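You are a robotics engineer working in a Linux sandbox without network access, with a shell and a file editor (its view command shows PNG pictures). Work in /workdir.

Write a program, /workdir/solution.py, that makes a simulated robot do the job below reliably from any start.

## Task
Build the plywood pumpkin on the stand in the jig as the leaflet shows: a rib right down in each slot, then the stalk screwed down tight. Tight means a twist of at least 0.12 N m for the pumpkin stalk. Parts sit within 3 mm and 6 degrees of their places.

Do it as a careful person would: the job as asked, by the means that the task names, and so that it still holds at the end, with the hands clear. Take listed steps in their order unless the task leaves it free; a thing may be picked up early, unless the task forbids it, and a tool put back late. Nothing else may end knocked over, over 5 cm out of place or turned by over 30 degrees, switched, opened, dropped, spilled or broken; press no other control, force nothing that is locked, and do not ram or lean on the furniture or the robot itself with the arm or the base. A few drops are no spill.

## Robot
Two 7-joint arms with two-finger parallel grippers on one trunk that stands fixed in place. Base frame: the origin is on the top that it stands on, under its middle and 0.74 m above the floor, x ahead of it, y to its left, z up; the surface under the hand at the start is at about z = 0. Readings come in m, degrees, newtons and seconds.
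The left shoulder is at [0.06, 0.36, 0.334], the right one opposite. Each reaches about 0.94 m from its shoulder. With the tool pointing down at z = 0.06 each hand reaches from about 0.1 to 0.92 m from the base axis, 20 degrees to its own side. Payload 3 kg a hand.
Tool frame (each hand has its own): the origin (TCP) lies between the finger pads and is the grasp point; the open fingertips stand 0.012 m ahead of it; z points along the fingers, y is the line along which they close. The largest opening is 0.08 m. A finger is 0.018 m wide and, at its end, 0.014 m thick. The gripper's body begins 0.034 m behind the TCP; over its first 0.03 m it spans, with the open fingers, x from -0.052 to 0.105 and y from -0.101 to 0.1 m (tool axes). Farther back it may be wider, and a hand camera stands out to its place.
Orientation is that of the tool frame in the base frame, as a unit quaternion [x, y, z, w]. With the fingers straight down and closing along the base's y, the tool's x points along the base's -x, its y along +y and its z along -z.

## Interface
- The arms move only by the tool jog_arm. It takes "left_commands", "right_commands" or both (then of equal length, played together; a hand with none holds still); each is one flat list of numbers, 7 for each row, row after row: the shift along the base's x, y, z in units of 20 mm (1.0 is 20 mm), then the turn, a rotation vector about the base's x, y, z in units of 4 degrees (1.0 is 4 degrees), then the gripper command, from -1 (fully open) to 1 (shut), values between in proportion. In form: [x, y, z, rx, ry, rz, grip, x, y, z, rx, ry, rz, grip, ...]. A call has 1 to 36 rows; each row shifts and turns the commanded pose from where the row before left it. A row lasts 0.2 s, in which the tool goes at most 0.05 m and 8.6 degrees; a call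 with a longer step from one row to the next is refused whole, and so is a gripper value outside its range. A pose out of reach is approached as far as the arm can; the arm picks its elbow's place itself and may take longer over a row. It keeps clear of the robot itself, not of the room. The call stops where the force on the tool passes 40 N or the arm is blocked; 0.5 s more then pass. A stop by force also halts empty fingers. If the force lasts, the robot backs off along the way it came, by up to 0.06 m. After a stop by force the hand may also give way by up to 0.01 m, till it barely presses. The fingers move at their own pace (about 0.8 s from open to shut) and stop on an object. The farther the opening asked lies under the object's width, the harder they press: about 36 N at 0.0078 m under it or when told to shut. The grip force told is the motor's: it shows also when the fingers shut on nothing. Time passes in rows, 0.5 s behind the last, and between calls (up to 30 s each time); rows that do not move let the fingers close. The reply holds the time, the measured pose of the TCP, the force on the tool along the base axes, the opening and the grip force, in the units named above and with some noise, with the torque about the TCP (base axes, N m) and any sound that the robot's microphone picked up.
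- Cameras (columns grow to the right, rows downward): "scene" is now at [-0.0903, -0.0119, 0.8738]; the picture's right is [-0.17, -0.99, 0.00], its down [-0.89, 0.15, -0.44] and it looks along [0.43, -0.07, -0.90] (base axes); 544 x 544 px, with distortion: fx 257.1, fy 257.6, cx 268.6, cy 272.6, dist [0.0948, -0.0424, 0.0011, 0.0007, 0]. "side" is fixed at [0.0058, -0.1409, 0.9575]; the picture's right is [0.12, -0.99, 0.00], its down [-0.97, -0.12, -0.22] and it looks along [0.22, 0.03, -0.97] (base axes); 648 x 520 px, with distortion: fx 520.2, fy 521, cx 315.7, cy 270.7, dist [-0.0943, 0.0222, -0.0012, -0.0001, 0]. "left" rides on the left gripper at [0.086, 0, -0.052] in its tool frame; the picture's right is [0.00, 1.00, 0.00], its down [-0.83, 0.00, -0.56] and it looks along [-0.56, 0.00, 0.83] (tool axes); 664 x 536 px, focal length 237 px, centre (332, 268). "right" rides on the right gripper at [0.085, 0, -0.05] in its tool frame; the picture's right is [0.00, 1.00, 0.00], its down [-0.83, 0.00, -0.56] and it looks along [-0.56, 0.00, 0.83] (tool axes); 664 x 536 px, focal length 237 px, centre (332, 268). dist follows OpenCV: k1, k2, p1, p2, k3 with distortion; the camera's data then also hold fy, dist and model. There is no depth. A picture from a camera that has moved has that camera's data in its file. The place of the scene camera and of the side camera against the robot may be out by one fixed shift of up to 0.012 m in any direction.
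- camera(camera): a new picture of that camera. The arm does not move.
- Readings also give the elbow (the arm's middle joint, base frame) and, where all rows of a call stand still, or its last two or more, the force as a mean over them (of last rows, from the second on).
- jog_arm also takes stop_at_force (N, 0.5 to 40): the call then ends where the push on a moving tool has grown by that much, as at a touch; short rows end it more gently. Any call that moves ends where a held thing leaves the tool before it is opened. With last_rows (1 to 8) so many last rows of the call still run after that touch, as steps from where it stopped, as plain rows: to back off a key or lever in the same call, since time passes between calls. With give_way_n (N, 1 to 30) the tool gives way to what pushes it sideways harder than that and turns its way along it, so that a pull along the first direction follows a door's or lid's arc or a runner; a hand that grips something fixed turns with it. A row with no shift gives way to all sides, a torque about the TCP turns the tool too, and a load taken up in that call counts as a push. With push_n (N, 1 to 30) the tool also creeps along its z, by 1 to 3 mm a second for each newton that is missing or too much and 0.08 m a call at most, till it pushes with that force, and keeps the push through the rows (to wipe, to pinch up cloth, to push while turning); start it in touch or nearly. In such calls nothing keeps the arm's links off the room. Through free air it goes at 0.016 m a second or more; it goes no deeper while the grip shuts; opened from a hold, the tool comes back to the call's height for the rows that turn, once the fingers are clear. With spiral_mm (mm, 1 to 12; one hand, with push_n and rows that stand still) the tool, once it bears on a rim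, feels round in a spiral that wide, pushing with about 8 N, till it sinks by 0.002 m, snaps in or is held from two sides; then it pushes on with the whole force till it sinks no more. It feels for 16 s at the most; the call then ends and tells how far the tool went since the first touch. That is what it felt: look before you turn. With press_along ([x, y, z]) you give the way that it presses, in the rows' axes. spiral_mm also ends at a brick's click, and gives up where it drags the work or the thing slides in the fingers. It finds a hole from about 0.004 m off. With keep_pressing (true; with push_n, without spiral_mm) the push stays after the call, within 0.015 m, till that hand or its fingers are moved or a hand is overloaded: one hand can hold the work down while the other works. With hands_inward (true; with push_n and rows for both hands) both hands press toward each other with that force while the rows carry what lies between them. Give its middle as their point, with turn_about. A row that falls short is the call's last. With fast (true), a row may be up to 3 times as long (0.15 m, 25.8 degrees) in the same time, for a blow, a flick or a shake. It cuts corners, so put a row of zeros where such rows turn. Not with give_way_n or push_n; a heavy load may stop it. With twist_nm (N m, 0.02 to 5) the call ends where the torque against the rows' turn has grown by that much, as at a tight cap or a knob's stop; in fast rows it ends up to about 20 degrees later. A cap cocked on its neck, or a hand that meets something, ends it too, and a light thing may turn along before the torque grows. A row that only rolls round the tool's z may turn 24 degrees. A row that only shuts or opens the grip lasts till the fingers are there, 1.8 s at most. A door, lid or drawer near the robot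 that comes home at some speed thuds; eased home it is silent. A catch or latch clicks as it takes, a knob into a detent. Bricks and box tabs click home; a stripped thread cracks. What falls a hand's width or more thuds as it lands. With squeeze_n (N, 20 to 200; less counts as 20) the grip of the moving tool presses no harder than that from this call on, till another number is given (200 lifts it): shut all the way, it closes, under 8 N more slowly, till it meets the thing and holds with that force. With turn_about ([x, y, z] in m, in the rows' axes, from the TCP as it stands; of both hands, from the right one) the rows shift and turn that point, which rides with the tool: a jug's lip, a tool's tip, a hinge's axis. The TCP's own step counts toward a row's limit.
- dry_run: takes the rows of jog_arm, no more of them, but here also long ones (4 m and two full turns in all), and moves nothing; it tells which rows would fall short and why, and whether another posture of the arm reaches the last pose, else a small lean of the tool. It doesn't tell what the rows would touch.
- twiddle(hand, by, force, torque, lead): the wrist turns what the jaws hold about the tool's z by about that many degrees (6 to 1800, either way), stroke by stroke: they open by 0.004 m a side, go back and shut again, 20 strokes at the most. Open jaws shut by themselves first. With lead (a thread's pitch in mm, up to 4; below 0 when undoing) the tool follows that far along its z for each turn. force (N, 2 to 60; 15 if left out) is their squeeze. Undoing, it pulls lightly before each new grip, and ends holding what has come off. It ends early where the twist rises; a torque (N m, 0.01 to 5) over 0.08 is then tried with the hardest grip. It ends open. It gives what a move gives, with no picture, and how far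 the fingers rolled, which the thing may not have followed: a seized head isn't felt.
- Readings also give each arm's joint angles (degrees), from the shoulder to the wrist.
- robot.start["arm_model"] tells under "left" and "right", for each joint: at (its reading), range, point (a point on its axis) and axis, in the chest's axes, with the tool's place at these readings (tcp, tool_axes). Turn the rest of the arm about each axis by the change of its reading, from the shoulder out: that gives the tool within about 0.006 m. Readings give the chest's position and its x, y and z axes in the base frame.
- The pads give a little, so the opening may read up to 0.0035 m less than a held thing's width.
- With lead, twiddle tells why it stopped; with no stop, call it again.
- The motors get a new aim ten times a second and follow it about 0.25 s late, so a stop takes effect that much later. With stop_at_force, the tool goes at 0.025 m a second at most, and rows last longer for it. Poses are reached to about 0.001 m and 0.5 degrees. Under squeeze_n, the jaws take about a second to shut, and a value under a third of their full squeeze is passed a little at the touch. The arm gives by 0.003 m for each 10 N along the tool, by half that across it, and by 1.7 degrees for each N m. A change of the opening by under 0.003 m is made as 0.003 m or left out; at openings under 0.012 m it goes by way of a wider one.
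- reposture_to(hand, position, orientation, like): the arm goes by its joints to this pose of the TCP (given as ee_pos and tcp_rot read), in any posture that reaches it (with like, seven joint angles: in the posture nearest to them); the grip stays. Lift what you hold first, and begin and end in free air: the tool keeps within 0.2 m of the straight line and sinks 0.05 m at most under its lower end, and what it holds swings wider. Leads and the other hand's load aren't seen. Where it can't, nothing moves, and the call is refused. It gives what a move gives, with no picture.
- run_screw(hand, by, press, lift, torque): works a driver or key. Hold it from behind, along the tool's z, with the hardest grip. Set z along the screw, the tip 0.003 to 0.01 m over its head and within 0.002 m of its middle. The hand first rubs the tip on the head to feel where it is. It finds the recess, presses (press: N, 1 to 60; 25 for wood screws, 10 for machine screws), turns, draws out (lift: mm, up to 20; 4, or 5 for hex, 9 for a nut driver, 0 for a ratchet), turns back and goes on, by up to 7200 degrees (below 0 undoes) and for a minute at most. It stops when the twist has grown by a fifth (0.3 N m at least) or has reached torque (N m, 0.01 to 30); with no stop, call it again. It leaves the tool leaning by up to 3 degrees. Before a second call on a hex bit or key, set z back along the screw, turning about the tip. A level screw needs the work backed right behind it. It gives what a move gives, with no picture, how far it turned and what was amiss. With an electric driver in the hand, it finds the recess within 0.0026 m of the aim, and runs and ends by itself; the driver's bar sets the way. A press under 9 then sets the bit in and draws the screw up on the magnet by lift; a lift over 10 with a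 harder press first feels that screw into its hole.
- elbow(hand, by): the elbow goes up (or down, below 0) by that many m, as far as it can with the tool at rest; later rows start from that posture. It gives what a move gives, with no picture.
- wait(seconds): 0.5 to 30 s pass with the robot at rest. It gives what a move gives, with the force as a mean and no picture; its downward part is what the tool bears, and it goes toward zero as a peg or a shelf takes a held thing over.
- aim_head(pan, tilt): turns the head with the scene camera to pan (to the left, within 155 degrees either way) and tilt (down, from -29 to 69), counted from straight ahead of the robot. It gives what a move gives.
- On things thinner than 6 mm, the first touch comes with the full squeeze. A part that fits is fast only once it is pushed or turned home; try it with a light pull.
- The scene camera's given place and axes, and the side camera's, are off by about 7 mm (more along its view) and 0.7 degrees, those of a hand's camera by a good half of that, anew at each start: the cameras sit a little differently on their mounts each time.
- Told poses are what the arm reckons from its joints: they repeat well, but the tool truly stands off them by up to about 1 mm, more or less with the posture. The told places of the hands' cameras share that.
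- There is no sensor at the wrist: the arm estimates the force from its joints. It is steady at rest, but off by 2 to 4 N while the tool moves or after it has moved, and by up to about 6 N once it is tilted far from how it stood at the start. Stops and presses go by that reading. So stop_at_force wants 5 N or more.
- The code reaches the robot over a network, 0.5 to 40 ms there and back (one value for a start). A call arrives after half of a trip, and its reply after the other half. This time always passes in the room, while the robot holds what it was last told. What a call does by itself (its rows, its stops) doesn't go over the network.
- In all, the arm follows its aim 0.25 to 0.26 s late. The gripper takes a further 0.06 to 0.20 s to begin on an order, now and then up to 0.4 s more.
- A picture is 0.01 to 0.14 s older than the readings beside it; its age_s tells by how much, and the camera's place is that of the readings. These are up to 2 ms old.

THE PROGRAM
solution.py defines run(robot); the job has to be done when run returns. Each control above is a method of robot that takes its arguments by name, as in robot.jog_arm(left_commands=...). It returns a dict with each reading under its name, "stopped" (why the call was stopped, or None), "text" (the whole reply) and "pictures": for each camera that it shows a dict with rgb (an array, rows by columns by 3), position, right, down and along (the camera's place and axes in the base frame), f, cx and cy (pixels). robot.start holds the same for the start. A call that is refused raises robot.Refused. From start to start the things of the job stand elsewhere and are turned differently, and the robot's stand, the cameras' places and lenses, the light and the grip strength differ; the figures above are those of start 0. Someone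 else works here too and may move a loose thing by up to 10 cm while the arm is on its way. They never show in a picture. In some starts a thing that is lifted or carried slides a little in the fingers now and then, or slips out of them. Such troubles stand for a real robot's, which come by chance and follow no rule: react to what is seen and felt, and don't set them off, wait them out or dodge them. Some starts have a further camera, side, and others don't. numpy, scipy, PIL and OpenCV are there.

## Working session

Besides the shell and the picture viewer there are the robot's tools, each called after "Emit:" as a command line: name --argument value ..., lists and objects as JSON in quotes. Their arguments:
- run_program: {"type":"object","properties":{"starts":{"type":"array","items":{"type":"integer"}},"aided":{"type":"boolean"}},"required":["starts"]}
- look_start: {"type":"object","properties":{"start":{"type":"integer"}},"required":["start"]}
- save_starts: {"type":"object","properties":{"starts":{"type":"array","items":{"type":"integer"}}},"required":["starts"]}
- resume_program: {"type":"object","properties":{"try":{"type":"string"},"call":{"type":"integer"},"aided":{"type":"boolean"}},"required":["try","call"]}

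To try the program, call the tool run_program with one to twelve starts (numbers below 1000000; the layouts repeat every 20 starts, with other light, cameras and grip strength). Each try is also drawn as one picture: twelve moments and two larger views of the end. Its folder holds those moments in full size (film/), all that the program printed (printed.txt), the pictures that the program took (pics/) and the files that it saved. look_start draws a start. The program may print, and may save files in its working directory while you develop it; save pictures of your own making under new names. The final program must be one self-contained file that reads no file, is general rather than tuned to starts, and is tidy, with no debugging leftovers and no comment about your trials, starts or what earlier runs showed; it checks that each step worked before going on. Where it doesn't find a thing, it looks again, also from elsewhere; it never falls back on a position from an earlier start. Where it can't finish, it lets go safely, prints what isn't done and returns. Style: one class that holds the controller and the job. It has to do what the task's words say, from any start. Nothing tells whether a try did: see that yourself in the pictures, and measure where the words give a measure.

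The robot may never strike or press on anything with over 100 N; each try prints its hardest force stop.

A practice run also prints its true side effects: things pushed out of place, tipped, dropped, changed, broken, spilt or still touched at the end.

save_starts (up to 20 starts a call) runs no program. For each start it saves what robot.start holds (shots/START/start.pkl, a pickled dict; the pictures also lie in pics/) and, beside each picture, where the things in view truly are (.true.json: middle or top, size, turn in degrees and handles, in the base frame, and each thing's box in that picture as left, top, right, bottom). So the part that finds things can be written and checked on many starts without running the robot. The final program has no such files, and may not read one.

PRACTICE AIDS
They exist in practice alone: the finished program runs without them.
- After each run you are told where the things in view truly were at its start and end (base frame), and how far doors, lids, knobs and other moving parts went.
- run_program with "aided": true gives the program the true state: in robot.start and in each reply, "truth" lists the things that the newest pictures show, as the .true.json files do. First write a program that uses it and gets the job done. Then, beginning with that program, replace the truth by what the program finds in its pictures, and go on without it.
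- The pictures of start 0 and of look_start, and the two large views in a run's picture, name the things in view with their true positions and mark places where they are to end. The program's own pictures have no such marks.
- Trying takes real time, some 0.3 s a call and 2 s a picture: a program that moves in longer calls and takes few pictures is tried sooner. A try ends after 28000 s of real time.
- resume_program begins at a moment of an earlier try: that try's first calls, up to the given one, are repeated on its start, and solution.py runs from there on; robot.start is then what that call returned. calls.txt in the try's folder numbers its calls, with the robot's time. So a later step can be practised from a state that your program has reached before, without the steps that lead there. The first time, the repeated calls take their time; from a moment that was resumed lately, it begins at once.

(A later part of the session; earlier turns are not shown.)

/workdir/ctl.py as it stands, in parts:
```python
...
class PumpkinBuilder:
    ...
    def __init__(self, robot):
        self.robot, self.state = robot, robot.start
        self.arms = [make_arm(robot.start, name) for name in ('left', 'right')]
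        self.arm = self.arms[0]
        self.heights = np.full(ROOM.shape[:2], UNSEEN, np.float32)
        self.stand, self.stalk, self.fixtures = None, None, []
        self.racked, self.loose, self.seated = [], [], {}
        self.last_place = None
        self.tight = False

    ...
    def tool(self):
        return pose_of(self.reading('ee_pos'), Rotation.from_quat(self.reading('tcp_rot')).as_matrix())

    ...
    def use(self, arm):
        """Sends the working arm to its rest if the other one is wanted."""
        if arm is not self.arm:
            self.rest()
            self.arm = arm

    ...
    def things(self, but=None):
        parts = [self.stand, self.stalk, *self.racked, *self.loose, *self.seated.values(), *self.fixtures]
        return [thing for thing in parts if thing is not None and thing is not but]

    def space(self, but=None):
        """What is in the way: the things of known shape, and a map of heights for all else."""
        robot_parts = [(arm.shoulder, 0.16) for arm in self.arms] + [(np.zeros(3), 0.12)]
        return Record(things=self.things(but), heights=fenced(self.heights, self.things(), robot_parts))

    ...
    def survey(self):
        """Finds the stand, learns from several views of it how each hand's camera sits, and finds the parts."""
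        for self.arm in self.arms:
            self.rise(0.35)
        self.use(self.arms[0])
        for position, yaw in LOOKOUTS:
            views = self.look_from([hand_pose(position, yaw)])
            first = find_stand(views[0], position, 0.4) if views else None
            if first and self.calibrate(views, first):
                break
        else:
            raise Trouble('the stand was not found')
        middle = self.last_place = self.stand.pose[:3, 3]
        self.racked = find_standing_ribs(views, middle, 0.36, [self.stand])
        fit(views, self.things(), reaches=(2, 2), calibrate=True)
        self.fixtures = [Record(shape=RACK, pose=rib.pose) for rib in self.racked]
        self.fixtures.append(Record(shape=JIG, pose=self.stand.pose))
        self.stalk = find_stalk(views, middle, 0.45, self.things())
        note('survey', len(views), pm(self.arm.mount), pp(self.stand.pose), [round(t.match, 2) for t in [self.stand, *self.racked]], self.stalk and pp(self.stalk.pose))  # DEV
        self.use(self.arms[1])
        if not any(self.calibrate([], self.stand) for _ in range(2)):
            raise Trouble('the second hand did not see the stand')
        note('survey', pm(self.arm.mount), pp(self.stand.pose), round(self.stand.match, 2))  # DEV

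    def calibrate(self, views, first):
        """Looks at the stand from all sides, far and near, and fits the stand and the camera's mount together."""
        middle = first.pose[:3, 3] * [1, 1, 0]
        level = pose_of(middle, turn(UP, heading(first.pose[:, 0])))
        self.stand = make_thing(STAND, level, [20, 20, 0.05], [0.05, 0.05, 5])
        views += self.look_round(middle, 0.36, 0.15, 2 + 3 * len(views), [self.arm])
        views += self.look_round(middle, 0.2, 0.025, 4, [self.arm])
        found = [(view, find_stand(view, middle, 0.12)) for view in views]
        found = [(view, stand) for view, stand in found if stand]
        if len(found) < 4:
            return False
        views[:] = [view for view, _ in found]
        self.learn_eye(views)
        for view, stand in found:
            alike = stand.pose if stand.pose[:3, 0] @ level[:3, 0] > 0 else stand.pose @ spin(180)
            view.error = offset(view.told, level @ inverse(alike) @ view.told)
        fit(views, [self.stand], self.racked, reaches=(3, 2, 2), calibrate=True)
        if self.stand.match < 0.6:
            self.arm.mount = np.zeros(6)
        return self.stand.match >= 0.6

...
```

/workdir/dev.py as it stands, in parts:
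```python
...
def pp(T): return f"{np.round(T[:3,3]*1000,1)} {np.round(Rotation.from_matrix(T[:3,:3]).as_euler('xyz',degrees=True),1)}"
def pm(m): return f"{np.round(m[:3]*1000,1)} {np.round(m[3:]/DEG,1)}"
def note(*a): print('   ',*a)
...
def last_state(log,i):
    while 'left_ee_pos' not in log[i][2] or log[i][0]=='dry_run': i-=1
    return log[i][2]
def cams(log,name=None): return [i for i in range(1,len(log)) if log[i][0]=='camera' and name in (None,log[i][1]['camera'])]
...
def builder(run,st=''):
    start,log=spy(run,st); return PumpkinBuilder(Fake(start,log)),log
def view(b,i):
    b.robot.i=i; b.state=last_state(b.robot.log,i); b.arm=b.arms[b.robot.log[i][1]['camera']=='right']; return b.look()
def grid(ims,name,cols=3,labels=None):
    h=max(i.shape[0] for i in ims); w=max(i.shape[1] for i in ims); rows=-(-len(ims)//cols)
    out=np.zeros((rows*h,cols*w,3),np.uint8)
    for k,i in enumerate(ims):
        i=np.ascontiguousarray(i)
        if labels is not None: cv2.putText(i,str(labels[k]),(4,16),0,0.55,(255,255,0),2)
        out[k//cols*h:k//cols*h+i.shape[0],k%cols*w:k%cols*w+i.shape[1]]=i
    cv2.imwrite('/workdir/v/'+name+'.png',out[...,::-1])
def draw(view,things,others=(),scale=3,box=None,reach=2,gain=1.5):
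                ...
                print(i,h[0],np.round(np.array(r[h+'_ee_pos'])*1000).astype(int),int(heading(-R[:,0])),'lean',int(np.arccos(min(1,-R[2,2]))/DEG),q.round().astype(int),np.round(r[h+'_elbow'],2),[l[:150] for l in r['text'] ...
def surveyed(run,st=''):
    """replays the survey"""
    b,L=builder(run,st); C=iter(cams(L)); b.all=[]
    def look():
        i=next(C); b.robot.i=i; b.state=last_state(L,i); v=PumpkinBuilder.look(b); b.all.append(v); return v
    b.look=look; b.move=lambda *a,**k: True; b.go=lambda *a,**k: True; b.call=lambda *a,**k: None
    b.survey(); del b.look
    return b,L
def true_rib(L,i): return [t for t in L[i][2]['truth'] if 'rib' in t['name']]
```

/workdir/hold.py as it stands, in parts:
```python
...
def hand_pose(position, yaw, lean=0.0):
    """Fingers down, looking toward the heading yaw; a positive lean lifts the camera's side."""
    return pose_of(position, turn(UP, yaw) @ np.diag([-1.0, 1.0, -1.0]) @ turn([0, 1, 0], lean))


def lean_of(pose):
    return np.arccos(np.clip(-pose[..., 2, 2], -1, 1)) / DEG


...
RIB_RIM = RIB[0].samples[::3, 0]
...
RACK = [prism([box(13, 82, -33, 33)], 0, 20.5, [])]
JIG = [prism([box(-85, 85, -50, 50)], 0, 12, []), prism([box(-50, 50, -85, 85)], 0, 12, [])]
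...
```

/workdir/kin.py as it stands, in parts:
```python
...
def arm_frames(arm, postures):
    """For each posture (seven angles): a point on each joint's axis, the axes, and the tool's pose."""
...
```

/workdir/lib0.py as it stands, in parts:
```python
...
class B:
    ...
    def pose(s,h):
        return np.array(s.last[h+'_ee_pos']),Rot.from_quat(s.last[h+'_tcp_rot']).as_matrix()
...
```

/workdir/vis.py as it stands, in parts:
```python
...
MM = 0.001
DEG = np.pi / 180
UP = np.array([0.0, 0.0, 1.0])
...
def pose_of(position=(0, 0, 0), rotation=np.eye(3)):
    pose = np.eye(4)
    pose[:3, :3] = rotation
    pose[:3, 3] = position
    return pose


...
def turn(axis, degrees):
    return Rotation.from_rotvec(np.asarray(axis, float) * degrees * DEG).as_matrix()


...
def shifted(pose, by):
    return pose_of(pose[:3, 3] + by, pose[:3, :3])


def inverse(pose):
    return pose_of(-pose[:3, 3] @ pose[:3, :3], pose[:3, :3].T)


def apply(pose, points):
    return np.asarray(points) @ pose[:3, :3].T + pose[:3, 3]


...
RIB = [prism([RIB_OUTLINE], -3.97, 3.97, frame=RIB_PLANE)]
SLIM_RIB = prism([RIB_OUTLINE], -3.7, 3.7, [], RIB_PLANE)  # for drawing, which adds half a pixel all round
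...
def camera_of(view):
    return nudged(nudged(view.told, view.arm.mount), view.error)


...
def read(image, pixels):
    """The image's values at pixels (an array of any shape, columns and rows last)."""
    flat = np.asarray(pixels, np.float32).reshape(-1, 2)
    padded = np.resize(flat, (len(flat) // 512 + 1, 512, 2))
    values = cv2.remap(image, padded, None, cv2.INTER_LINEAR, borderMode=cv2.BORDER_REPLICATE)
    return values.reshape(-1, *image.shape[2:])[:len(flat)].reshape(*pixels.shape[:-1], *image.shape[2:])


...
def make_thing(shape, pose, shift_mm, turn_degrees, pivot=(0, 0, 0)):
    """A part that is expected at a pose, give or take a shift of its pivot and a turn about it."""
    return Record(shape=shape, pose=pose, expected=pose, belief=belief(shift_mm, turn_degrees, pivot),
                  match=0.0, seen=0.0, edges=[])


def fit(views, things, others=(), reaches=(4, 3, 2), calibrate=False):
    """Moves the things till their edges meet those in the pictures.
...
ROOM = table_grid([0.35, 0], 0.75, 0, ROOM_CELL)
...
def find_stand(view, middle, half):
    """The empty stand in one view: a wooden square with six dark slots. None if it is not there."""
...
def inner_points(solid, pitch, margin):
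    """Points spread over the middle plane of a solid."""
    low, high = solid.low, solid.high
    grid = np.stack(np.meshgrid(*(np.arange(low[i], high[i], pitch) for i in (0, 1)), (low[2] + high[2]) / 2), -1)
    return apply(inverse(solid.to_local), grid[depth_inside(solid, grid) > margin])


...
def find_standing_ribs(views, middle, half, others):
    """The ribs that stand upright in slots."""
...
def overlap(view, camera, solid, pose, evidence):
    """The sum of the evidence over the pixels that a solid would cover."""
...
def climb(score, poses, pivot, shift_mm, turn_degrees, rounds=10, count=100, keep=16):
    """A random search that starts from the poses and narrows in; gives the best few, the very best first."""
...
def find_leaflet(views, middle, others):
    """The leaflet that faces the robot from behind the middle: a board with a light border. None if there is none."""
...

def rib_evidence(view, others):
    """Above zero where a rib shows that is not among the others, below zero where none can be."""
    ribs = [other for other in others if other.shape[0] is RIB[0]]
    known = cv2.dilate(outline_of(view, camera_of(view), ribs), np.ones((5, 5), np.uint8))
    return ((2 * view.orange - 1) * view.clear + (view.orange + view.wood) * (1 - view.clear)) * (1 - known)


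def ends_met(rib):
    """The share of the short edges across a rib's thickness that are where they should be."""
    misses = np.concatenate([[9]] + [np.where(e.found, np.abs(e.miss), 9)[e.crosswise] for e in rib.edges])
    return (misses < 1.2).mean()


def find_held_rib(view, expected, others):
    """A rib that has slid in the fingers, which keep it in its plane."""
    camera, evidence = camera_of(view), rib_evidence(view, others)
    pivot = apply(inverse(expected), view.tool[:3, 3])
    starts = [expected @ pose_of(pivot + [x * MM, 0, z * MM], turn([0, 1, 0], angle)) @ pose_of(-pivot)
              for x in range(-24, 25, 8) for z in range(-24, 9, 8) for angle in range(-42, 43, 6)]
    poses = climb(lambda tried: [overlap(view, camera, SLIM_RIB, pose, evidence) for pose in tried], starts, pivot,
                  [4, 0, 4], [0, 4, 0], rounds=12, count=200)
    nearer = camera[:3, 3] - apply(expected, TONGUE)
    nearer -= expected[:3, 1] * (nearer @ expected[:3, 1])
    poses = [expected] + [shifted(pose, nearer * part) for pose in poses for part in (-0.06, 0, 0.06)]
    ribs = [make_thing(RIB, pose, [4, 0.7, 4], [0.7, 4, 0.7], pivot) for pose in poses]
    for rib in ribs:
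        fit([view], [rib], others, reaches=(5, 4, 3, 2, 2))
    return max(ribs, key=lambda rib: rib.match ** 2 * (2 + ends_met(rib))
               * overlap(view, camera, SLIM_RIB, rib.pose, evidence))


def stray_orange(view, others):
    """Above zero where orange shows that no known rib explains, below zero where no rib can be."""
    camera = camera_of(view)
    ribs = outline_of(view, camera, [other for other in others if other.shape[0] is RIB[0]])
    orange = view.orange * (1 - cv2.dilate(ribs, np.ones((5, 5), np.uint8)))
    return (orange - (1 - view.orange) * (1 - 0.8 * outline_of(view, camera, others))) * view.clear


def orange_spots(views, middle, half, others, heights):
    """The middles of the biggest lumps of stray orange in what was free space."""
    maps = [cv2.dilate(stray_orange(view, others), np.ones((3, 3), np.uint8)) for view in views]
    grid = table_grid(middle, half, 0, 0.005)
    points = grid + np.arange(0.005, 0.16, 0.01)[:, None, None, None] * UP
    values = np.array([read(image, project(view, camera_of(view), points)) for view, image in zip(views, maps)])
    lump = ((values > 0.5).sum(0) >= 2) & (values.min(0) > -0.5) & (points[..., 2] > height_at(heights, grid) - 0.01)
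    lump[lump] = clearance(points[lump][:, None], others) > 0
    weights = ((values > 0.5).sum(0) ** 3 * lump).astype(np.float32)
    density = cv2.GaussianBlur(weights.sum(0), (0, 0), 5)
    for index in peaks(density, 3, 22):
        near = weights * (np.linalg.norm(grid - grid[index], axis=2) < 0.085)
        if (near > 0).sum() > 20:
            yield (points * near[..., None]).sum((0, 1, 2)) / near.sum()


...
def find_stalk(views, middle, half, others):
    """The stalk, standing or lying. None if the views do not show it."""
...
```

```bash
cd /workdir && python - <<'E'
s=open('dev.py').read()
a=s.index('def surveyed'); b=s.index('def true_rib')
s=s[:a]+'''def surveyed(run,st='',both=True):
    """replays the survey from the pictures taken before the first narrowing of the jaws"""
    b,L=builder(run,st)
    end=next((i for i in range(1,len(L)) if L[i][0]=='jog_arm' and min(L[i][2]['left_gripper_width'],L[i][2]['right_gripper_width'])<0.06),len(L))
    for name in ('left','right')[:1+both]:
        V=[view(b,i) for i in cams(L,name) if i<end]
        if not V: continue
        rest=[V[1:],[]] if name=='left' else [V,[]]
        b.look_round=lambda *a,**k: rest.pop(0)
        views=V[:1] if name=='left' else []
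        b.calibrate(views,find_stand(V[0],V[0].tool[:3,3],0.4) if name=='left' else b.stand)
        if name=='left': b.take_stock(views); b.views=views
    del b.look_round
    return b,L
'''+s[b:]
open('dev.py','w').write(s)
s=open('ctl.py').read()
old=s[s.index("        middle = self.last_place = self.stand.pose[:3, 3]\n"):s.index("        self.use(self.arms[1])\n")]
s=s.replace(old,"        self.take_stock(views)\n")
s=s.replace('''    def calibrate(self, views, first):''','''    def take_stock(self, views):
        middle = self.last_place = self.stand.pose[:3, 3]
        self.racked = find_standing_ribs(views, middle, 0.36, [self.stand])
        fit(views, self.things(), reaches=(2, 2), calibrate=True)
        self.fixtures = [Record(shape=RACK, pose=rib.pose) for rib in self.racked]
        self.fixtures.append(Record(shape=JIG, pose=self.stand.pose))
        self.leaflet = find_leaflet(views, middle, self.things())
        self.stalk = find_stalk(views, middle, 0.45, self.things())
        note('survey', len(views), pm(self.arm.mount), pp(self.stand.pose), [round(t.match, 2) for t in [self.stand, *self.racked]], self.stalk and pp(self.stalk.pose), self.leaflet and (pp(self.leaflet.pose), round(self.leaflet.match, 2)))  # DEV

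    def calibrate(self, views, first):''')
s=s.replace("self.stand, self.stalk, self.fixtures = None, None, []","self.stand, self.stalk, self.leaflet, self.fixtures = None, None, None, []")
s=s.replace("parts = [self.stand, self.stalk, *self.racked,","parts = [self.stand, self.stalk, self.leaflet, *self.racked,")
open('ctl.py','w').write(s)
E
cat > t22.py <<'E'
from dev import *
for run,st in (('013','start4'),('011','start2'),('011','start3'),('011','start8'),('009','start1'),('009','start19')):
    b,L=surveyed(run,st,False); C=cams(L,'left')[:6]
    lf=[t for i in C for t in L[i][2]['truth'] if 'pumpkin leaflet' in t['name']][0]
    t=b.leaflet
    print(run,st,t and (np.round(apply(t.pose,[0.0965,0,0]),4),pp(t.pose),round(t.match,2)),lf['centre'],lf['yaw'])
E
python t22.py
```

```text
    survey 10 [ 2.3 -4.3 -4.4] [-0.2 -0.1  0.1] [ 365. -135.    0.] [0.  0.  0.1] [0.93, 0.95, 0.94, 0.95, 0.95, 0.96, 0.96] [ 184.8 -216.7   -0.3] [-0.  -0.1 -9.5] ('[ 474.7 -176.7    1. ] [ 0.  -0.   0.4]', 0.93)
013 start4 (array([ 0.5712, -0.176 ,  0.001 ]), '[ 474.7 -176.7    1. ] [ 0.  -0.   0.4]', 0.93) [0.571, -0.176, 0.133] -90.0
    survey 5 [ 1.3 -1.8 -9.9] [0.1 0.1 0.1] [ 364.7 -135.2    0. ] [-0.   0.1  0.1] [0.93, 0.98, 0.95, 0.96, 0.96, 0.97, 0.97] [ 175.7 -257.3    0.1] [  0.1  -0.1 -23.8] ('[ 492.5 -217.5    1. ] [-0.1 -0.   3.7]', 0.92)
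011 start2 (array([ 0.5888, -0.2112,  0.001 ]), '[ 492.5 -217.5    1. ] [-0.1 -0.   3.7]', 0.92) [0.589, -0.212, 0.133] -86.0
    survey 5 [-0.9  0.2  1.3] [-0.4  0.3 -0.9] [ 365.2 -134.8    0. ] [-0.   0.   0.8] [0.94, 0.95, 0.97, 0.96, 0.95, 0.94, 0.97] [ 126.4 -126.3    0.1] [-0.  -0.   5.2] ('[ 493.9 -122.1    0.5] [-0.1 -0.3  5.9]', 0.91)
011 start3 (array([ 0.5899, -0.1121,  0.001 ]), '[ 493.9 -122.1    0.5] [-0.1 -0.3  5.9]', 0.91) [0.59, -0.116, 0.133] -85.0
    survey 5 [-0.5  0.3  7. ] [-0.3  0.   0.1] [ 314.9 -135.3    0. ] [-0.   0.   0.3] [0.91, 0.96, 0.96, 0.95, 0.95, 0.95, 0.97] [  67.8 -180.3    0.1] [-0.1 -0.1 31.2] ('[ 446.2 -132.9    0.7] [-0.  -0.2  4.6]', 0.92)
011 start8 (array([ 0.5424, -0.1252,  0.0011]), '[ 446.2 -132.9    0.7] [-0.  -0.2  4.6]', 0.92) [0.542, -0.126, 0.133] -86.0
    survey 5 [ 1.6 -1.1 -9.6] [-0.4 -0.  -0.7] [ 364.5 -135.     0. ] [0.  0.1 0.1] [0.9, 0.96, 0.97, 0.93, 0.96, 0.96, 0.97] [ 186.4 -117.8    0.2] [ 0. -0. 11.] ('[ 518.  -134.5    0.1] [-0.1 -0.3  0.1]', 0.9)
009 start1 (array([ 0.6145, -0.1343,  0.0006]), '[ 518.  -134.5    0.1] [-0.1 -0.3  0.1]', 0.9) [0.615, -0.135, 0.133] -90.0
    survey 5 [-3.1 -1.5 -1.8] [-0.2 -0.1 -0. ] [ 364.7 -185.2    0. ] [-0.   0.   0.1] [0.94, 0.96, 0.98, 0.92, 0.96, 0.96, 0.98] [ 136.7 -258.1    0.4] [ -0.   -0.1 -20.3] ('[ 489.6 -260.3    0.3] [-0.  -0.5  8.7]', 0.88)
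009 start19 (array([ 0.585 , -0.2457,  0.0012]), '[ 489.6 -260.3    0.3] [-0.  -0.5  8.7]', 0.88) [0.585, -0.246, 0.133] -82.0
```

```bash
cd /workdir && cat > t23.py <<'E'
from dev import *
b,L=surveyed('013','start4')
v0=view(b,134); held0=inverse(hand_pose([0.059,0,0.101],0))
v=view(b,140); p=v.tool[:3,3]
t=min(true_rib(L,140),key=lambda t:np.linalg.norm(np.array(t['centre'])-p))
ims=[]
ev=rib_evidence(v,b.things()); cam=camera_of(v)
for s in (1,-1):
    T=pose_of(t['centre'],turn(UP,t['yaw'])@turn([0,1,0],s*t['tilt']))@pose_of([-0.04975,0,-0.067])
    r=make_thing(RIB,T,[2,.7,2],[.7,2,.7],apply(inverse(T),p)); fit([v],[r],[],reaches=(4,3,2))
    print(s,np.round(apply(inverse(T),p)*1000,1),np.round(apply(inverse(r.pose),p)*1000,1),round(r.match,2),ends_met(r),overlap(v,cam,SLIM_RIB,r.pose,ev),np.round(apply(T,RIB_RIM)[:,2].min(),3))
    ims.append(draw(v,[r],box=(270,200,400,445),scale=3))
r=find_held_rib(v,v.tool@held0,b.things()); print(np.round(apply(inverse(r.pose),p)*1000,1),r.match,ends_met(r),overlap(v,cam,SLIM_RIB,r.pose,ev))
ims.append(draw(v,[r],box=(270,200,400,445),scale=3))
ims.append(cv2.resize(np.dstack([((ev[200:445,270:400]+1)*127).astype(np.uint8)]*3),None,fx=3,fy=3))
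grid(ims,'a',4)
E
python t23.py
```

```text
    survey 10 [ 2.3 -4.3 -4.4] [-0.2 -0.1  0.1] [ 365. -135.    0.] [0.  0.  0.1] [0.93, 0.95, 0.94, 0.95, 0.95, 0.96, 0.96] [ 184.8 -216.7   -0.3] [-0.  -0.1 -9.5] ('[ 474.7 -176.7    1. ] [ 0.  -0.   0.4]', 0.93)
1 [ 12.3   0.6 105. ] [ 11.9   0.2 105.1] 0.89 0.5714285714285714 1908.1467 0.126
-1 [ 58.4   0.6 119.6] [ 58.9   0.8 119.8] 0.42 0.1111111111111111 1064.2008 0.121
[78.2  0.9 56.5] 0.4712672680184621 0.5555555555555556 3724.5332
```

View /workdir/v/a.png

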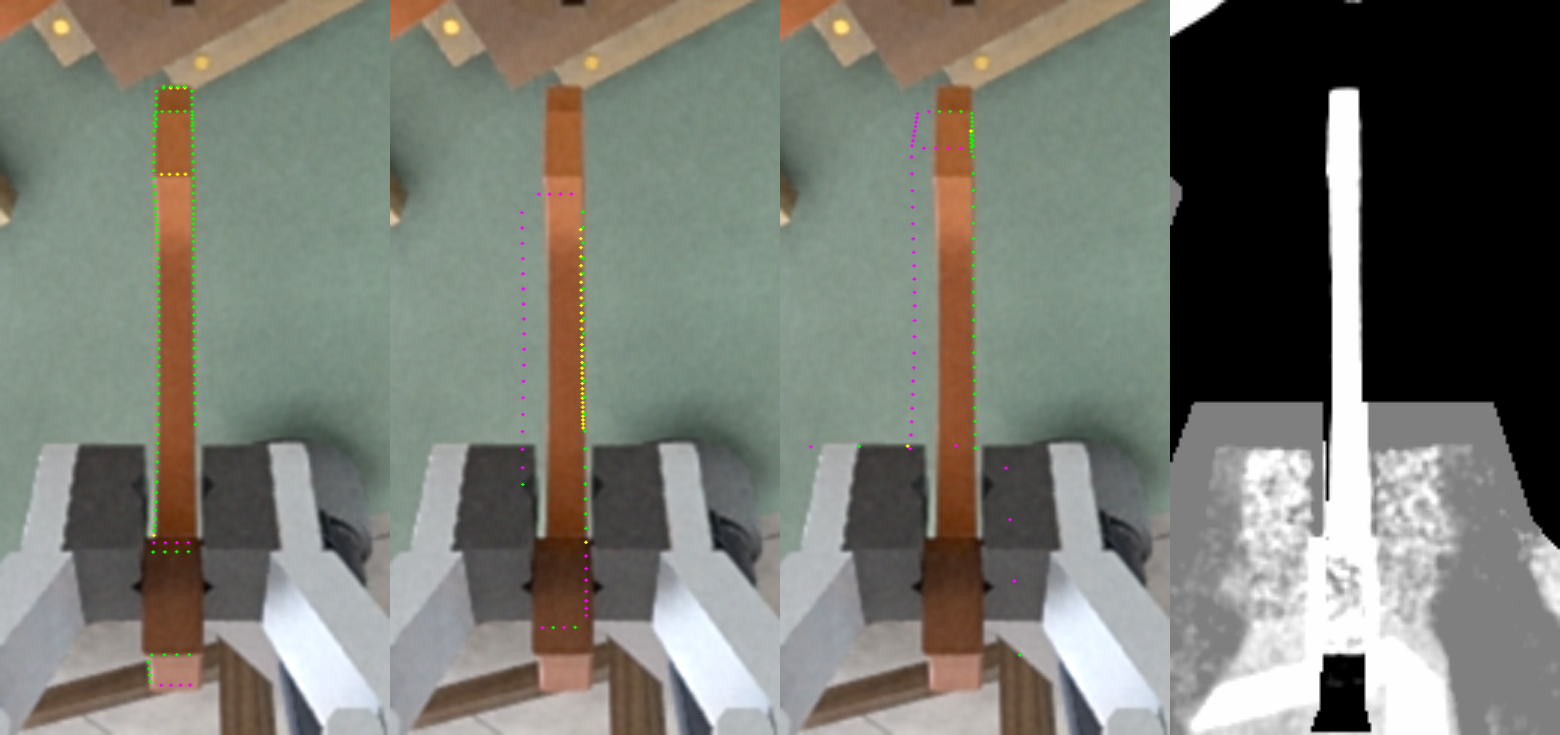

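```bash
cd /workdir && python - <<'E'
s=open('vis.py').read()
a=s.index('def rib_evidence'); b=s.index('def ends_met')
s=s[:a]+s[b:]
a=s.index('def find_held_rib'); b=s.index('def stray_orange')
s=s[:a]+s[b:]
s=s.replace('''def orange_spots(''','''def find_held_rib(view, expected, others):
    """A rib that has slid in the fingers, which keep it in its plane. None if the view bears out no pose."""
    camera, evidence = camera_of(view), stray_orange(view, others) + 0.3 * view.orange * (1 - view.clear)
    pivot = apply(inverse(expected), view.tool[:3, 3]) * [1, 0, 1]
    starts = [expected @ pose_of(pivot, turn([0, 1, 0], angle)) @ pose_of(-point)
              for point in inner_points(RIB[0], 6 * MM, -3.5 * MM) for angle in range(-90, 91, 6)]
    poses = climb(lambda tried: [overlap(view, camera, SLIM_RIB, pose, evidence) for pose in tried], starts, pivot,
                  [3, 0, 3], [0, 3, 0], rounds=10, count=300, keep=72)
    nearer = camera[:3, 3] - view.tool[:3, 3]
    nearer -= expected[:3, 1] * (nearer @ expected[:3, 1])
    poses = [expected] + [shifted(pose, nearer * part) for pose in poses for part in (-0.05, 0, 0.05)]
    ribs = [make_thing(RIB, pose, [4, 0.7, 4], [0.7, 4, 0.7], apply(inverse(pose), view.tool[:3, 3])) for pose in poses]
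    for rib in ribs:
        fit([view], [rib], others, reaches=(5, 4, 3, 2, 2))
    rib = max(ribs, key=lambda rib: rib.match ** 2 * (2 + ends_met(rib))
              * overlap(view, camera, SLIM_RIB, rib.pose, evidence))
    return rib if rib.match > 0.65 else None


def orange_spots(''')
open('vis.py','w').write(s)
E
cat > t23.py <<'E'
from dev import *
def test(run,st,idx=None):
    b,L=surveyed(run,st); ims=[]
    for i in cams(L):
        s=last_state(L,i); n=L[i][1]['camera']
        if not 0.004<s[n+'_gripper_width']<0.012 or (idx and i not in idx): continue
        v=view(b,i); p=v.tool[:3,3]
        if p[2]<0.12: continue
        t=min(true_rib(L,i),key=lambda t:np.linalg.norm(np.array(t['centre'])-p))
        others=[Record(shape=RIB,pose=pose_of(o['centre'],turn(UP,o['yaw']))@pose_of([-0.04975,0,-0.067])) for o in true_rib(L,i) if o is not t and o['tilt']<2]+[b.stand,b.leaflet]
        held0=inverse(hand_pose([0.057,0,0.104],0))
        t0=time.time(); r=find_held_rib(v,v.tool@held0,others)
        if r: print(run,st,i,np.round(apply(inverse(r.pose),p)*1000,1),round(r.match,2),round(ends_met(r),2),'err',np.round((apply(r.pose,[0.04975,0,0.067])-t['centre'])*1000,1),round(np.arccos(r.pose[2,2])/DEG,1),t['tilt'],round(time.time()-t0,1))
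        else: print(run,st,i,None,t['tilt'])
test('013','start4'); test('011','start3')
E
python t23.py | grep -v survey
```

```text
013 start4 88 [ 48.7  -0.  114.7] 0.93 0.94 err [ 0.5 -1.2 -0.4] 0.4 0 2.1
013 start4 94 [ 48.6   0.  110.2] 0.9 0.8 err [5.3 2.2 4.3] 7.7 0 2.0
013 start4 111 [ 58.9   0.2 102.4] 0.93 0.89 err [ 0.9 -0.5 -0.7] 0.4 0 2.0
013 start4 114 [ 58.8   0.  101.4] 0.9 0.8 err [-0.2  0.4  0.3] 1.3 0 2.0
013 start4 134 [ 59.1  -0.1 100.2] 0.95 0.89 err [ 0.3 -0.2  0.3] 0.4 0 1.9
013 start4 137 [ 14.6   0.  118.1] 0.84 0.78 err [-4.1  2.5 -7.7] 15.5 27 2.0
013 start4 140 [  5.1   0.3 107.6] 0.89 0.82 err [-2.4  1.1 -6.4] 29.5 27 2.0
013 start4 224 [ 48.2  -0.2 115.9] 0.91 0.89 err [-1.1  0.9 -2.3] 46.5 46 2.1
013 start4 227 [ 49.7  -0.  111.2] 0.89 0.8 err [-2.9  1.6  2.3] 4.7 0 2.0
013 start4 247 [ 49.5  -0.1 113.2] 0.95 0.94 err [0.8 1.3 1. ] 0.5 0 1.9
013 start4 250 [ 49.1  -0.2 108.7] 0.82 0.67 err [ 4.5 -2.4  4.9] 8.2 0 1.9
011 start3 31 [ 45.3   0.  115.8] 0.82 0.94 err [-0.2  1.8 -4.7] 1.5 0 1.9
011 start3 34 [ 46.6  -0.2 105.7] 0.83 0.8 err [11.3  6.5  8.8] 16.8 0 2.0
011 start3 46 [ 50.9   0.  110. ] 0.88 0.92 err [-0.8 -2.3  1.1] 0.4 0 1.9
011 start3 49 [ 47.9   0.1 114.7] 0.78 0.89 err [ 0.3 -1.3 -3.3] 2.8 0 1.9
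011 start3 62 [ 46.    0.1 115.7] 0.83 0.94 err [-0.8  1.8 -3.6] 1.1 0 1.9
011 start3 65 [ 46.2  -0.1 117.3] 0.69 0.89 err [ 1.5 -1.4 -5.5] 4.9 0 1.9
011 start3 78 [ 49.2   0.  111.7] 0.93 0.94 err [ 0.6  0.5 -0.8] 0.6 0 2.0
011 start3 81 [ 49.7  -0.1 111. ] 0.93 0.89 err [-0.8  1.   0. ] 0.2 0 1.9
011 start3 95 [ 48.9   0.3 112.2] 0.94 0.92 err [-0.5  0.5 -0.6] 0.3 0 2.0
011 start3 98 [ 48.5   0.3 112.6] 0.93 0.89 err [-0.9 -0.8 -0. ] 0.8 0 2.0
```

```bash
cd /workdir && cat > t24.py <<'E'
from dev import *
ims=[]
for run,st in (('013','start4'),('011','start2'),('011','start3'),('011','start8'),('009','start1'),('009','start19')):
    b,L=surveyed(run,st)
    seen=b.heights==0
    print(run,st,[round(float(ROOM[i,seen[i]][:,1].min()),2) if seen[i].any() else None for i in range(30,130,10)], 'x0',round(float(ROOM[seen][:,0].min()),2))
    h=b.space().heights
    im=cv2.applyColorMap((np.minimum(h,0.3)/0.3*255).astype(np.uint8),cv2.COLORMAP_JET)[...,::-1]
    ims.append(cv2.resize(im[10:130,5:135][::-1,::-1],None,fx=4,fy=4,interpolation=cv2.INTER_NEAREST))
grid(ims,'a',3)
E
python t24.py | grep -v survey
```

```text
013 start4 [None, -0.53, -0.54, -0.53, -0.54, -0.54, -0.54, -0.52, -0.52, None] x0 -0.4
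011 start2 [None, -0.27, -0.52, -0.52, -0.52, -0.52, -0.52, -0.51, -0.03, None] x0 -0.05
011 start3 [None, -0.27, -0.51, -0.52, -0.52, -0.52, -0.52, -0.52, -0.51, None] x0 -0.06
011 start8 [-0.31, -0.27, -0.52, -0.51, -0.53, -0.52, -0.53, -0.52, None, None] x0 -0.11
009 start1 [None, -0.5, -0.5, -0.51, -0.51, -0.51, -0.51, -0.5, -0.5, None] x0 -0.05
009 start19 [None, -0.57, -0.57, -0.57, -0.57, -0.57, -0.57, -0.56, -0.08, None] x0 -0.05
```

View /workdir/v/a.png

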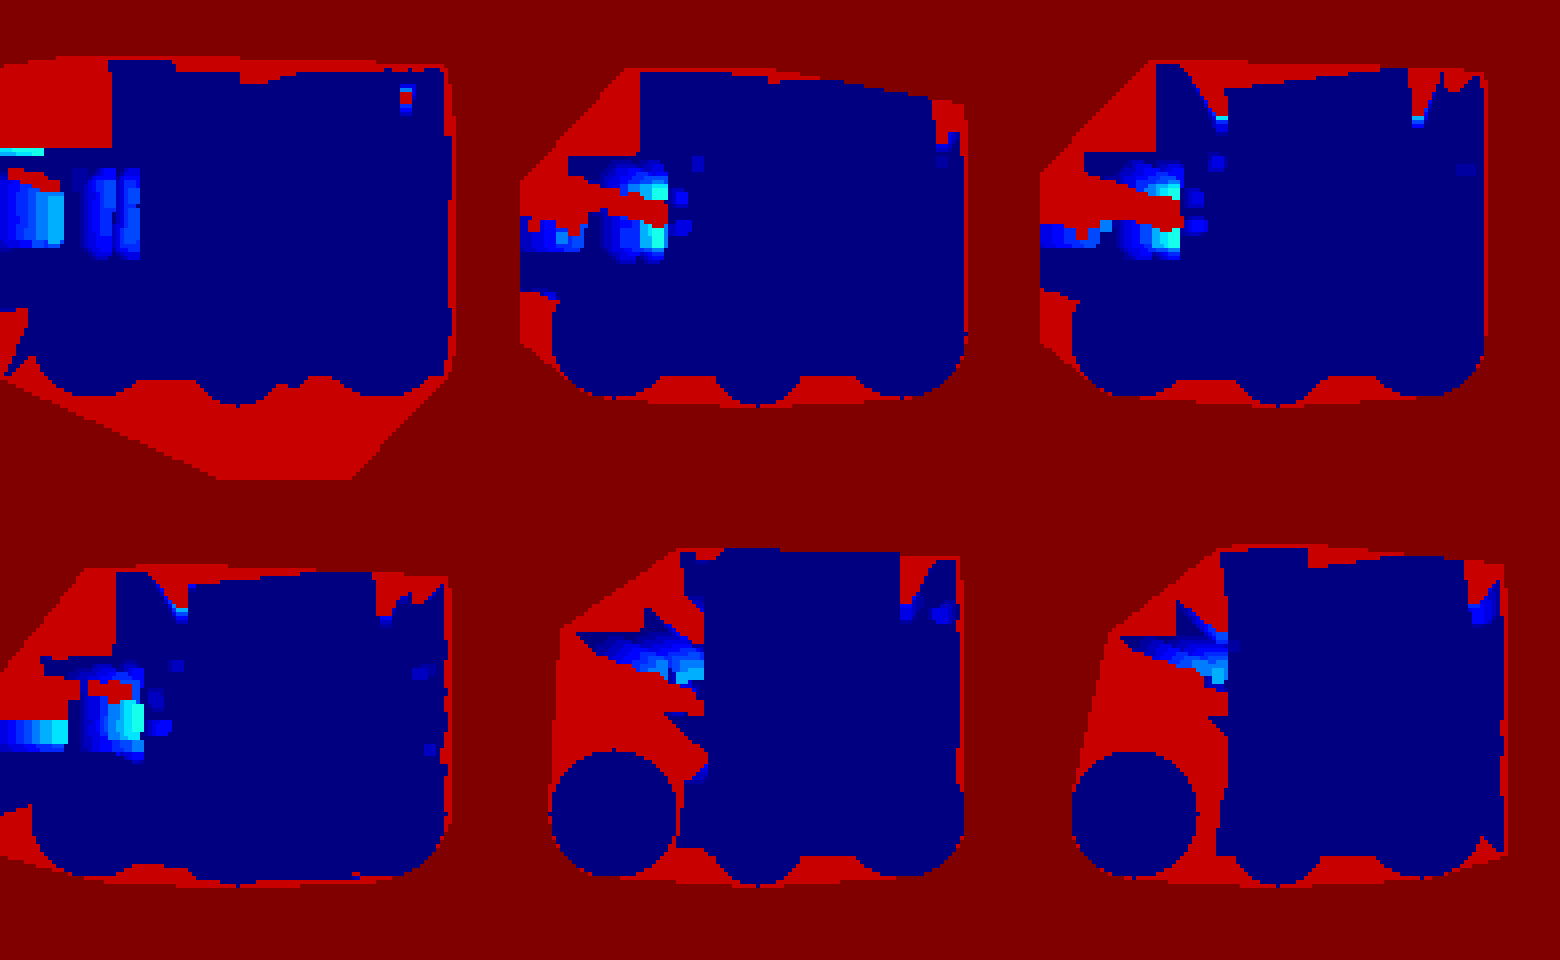

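```bash
cd /workdir && cat > t25.py <<'E'
from dev import *
b,L=builder('013','start4')
for arm in b.arms:
    for q in ([0,-15,0,60,0,100,0],[0,-15,0,50,0,100,0],[0,-15,0,55,0,130,0],[-7,-35,0,94,0,121,-7]):
        P,A,T=arm_frames(arm,np.array([q],float)); print(arm.name,q,np.round(P[0,3],2),np.round(P[0,5],2),pp(T[0]),round(lean_of(T[0])))
# null-space drift
last={}
for i in range(1,len(L)):
    n,k,r=L[i]
    if n in('jog_arm','reposture_to'):
        h=k.get('hand') or ('left' if 'left_commands' in k else 'right'); q=np.array(r[h+'_joint angles'])
        if n=='jog_arm' and h in last and np.abs(q-last[h]).max()>12: print(i,h,last[h].round(),q.round())
        last[h]=q
print(pp(b.arms[0].eye) if b.arms[0].eye is not None else '')
E
python t25.py
```

```text
left [0, -15, 0, 60, 0, 100, 0] [0.06 0.36 0.66] [0.27 0.36 0.99] [461.9 360.2 871.2] [ 180.   35. -180.] 35
left [0, -15, 0, 50, 0, 100, 0] [0.06 0.36 0.66] [0.21 0.36 1.02] [419.2 360.2 938.1] [ 180.   45. -180.] 45
left [0, -15, 0, 55, 0, 130, 0] [0.06 0.36 0.66] [0.24 0.36 1.01] [364.2 360.2 819. ] [ 180.   10. -180.] 10
left [-7, -35, 0, 94, 0, 121, -7] [-0.05  0.35  0.64] [0.23 0.38 0.91] [319.  392.  701.4] [ 180.   -0. -180.] 0
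right [0, -15, 0, 60, 0, 100, 0] [ 0.06 -0.36  0.66] [ 0.27 -0.36  0.99] [ 461.8 -359.9  871.3] [-180.   35. -180.] 35
right [0, -15, 0, 50, 0, 100, 0] [ 0.06 -0.36  0.66] [ 0.21 -0.36  1.02] [ 419.  -359.9  938.2] [-180.   45. -180.] 45
right [0, -15, 0, 55, 0, 130, 0] [ 0.06 -0.36  0.66] [ 0.24 -0.36  1.01] [ 364.  -359.9  819.1] [-180.   10. -180.] 10
right [-7, -35, 0, 94, 0, 121, -7] [-0.05 -0.35  0.64] [ 0.23 -0.38  0.91] [ 319.  -391.7  701.6] [-180.    0. -180.] 0
90 right [ 49.  11.   4. 139.   8.  25. -45.] [ 48.  -6.   4. 134.   6.  47. -42.]
93 right [ 33. -21.   3. 150.   1.  45.   5.] [ 31.   0.   4. 156.  -2.  18.   7.]
113 right [ 46.  11.  14. 140.  -6.  29. -25.] [ 34.   2.   9. 153.  -0.  25. -47.]
136 left [ 56.  48.  20.  80. -19.  55. -10.] [  12.   25.   48.  130.  -32.   37. -126.]
139 left [   8.   21.   53.  130.  -27.   40. -130.] [  -1.   10.   64.  129.  -12.   47. -140.]
145 left [-12.   4.  31. 141.  31.   7.  48.] [-15.  37.  35. 137.  30. -20.  39.]
150 left [-19.  29.  38. 144.  25. -18.  44.] [-40.   2.  60. 145.  38.   5.  42.]
182 left [ 34.  17. -20. 119.   8.  46.  98.] [ 30.  32. -15. 119.  15.  30.  94.]
192 left [ 30.  33. -14. 118.  16.  30.  93.] [ 34.  17. -19. 119.   8.  46.  98.]
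220 left [  35.  -17.    2.  155.   75.   36. -115.] [  26.  -36.   -5.  158.   52.   51. -101.]
226 right [  34.   -9.    7.  143.   72.   35. -197.] [ -10.  -17.   63.  165.    4.   21. -101.]
228 right [ -10.  -17.   63.  165.    4.   21. -101.] [-28. -13.  80. 165.  -4.  15. -95.]
230 right [-28. -13.  80. 165.  -4.  15. -95.] [   1.  -23.   55.  165.   11.   28. -105.]
249 left [ 49.  47.  22.  82. -17.  48. -16.] [ 50.  26.   7. 115. -12.  33.  35.]
```

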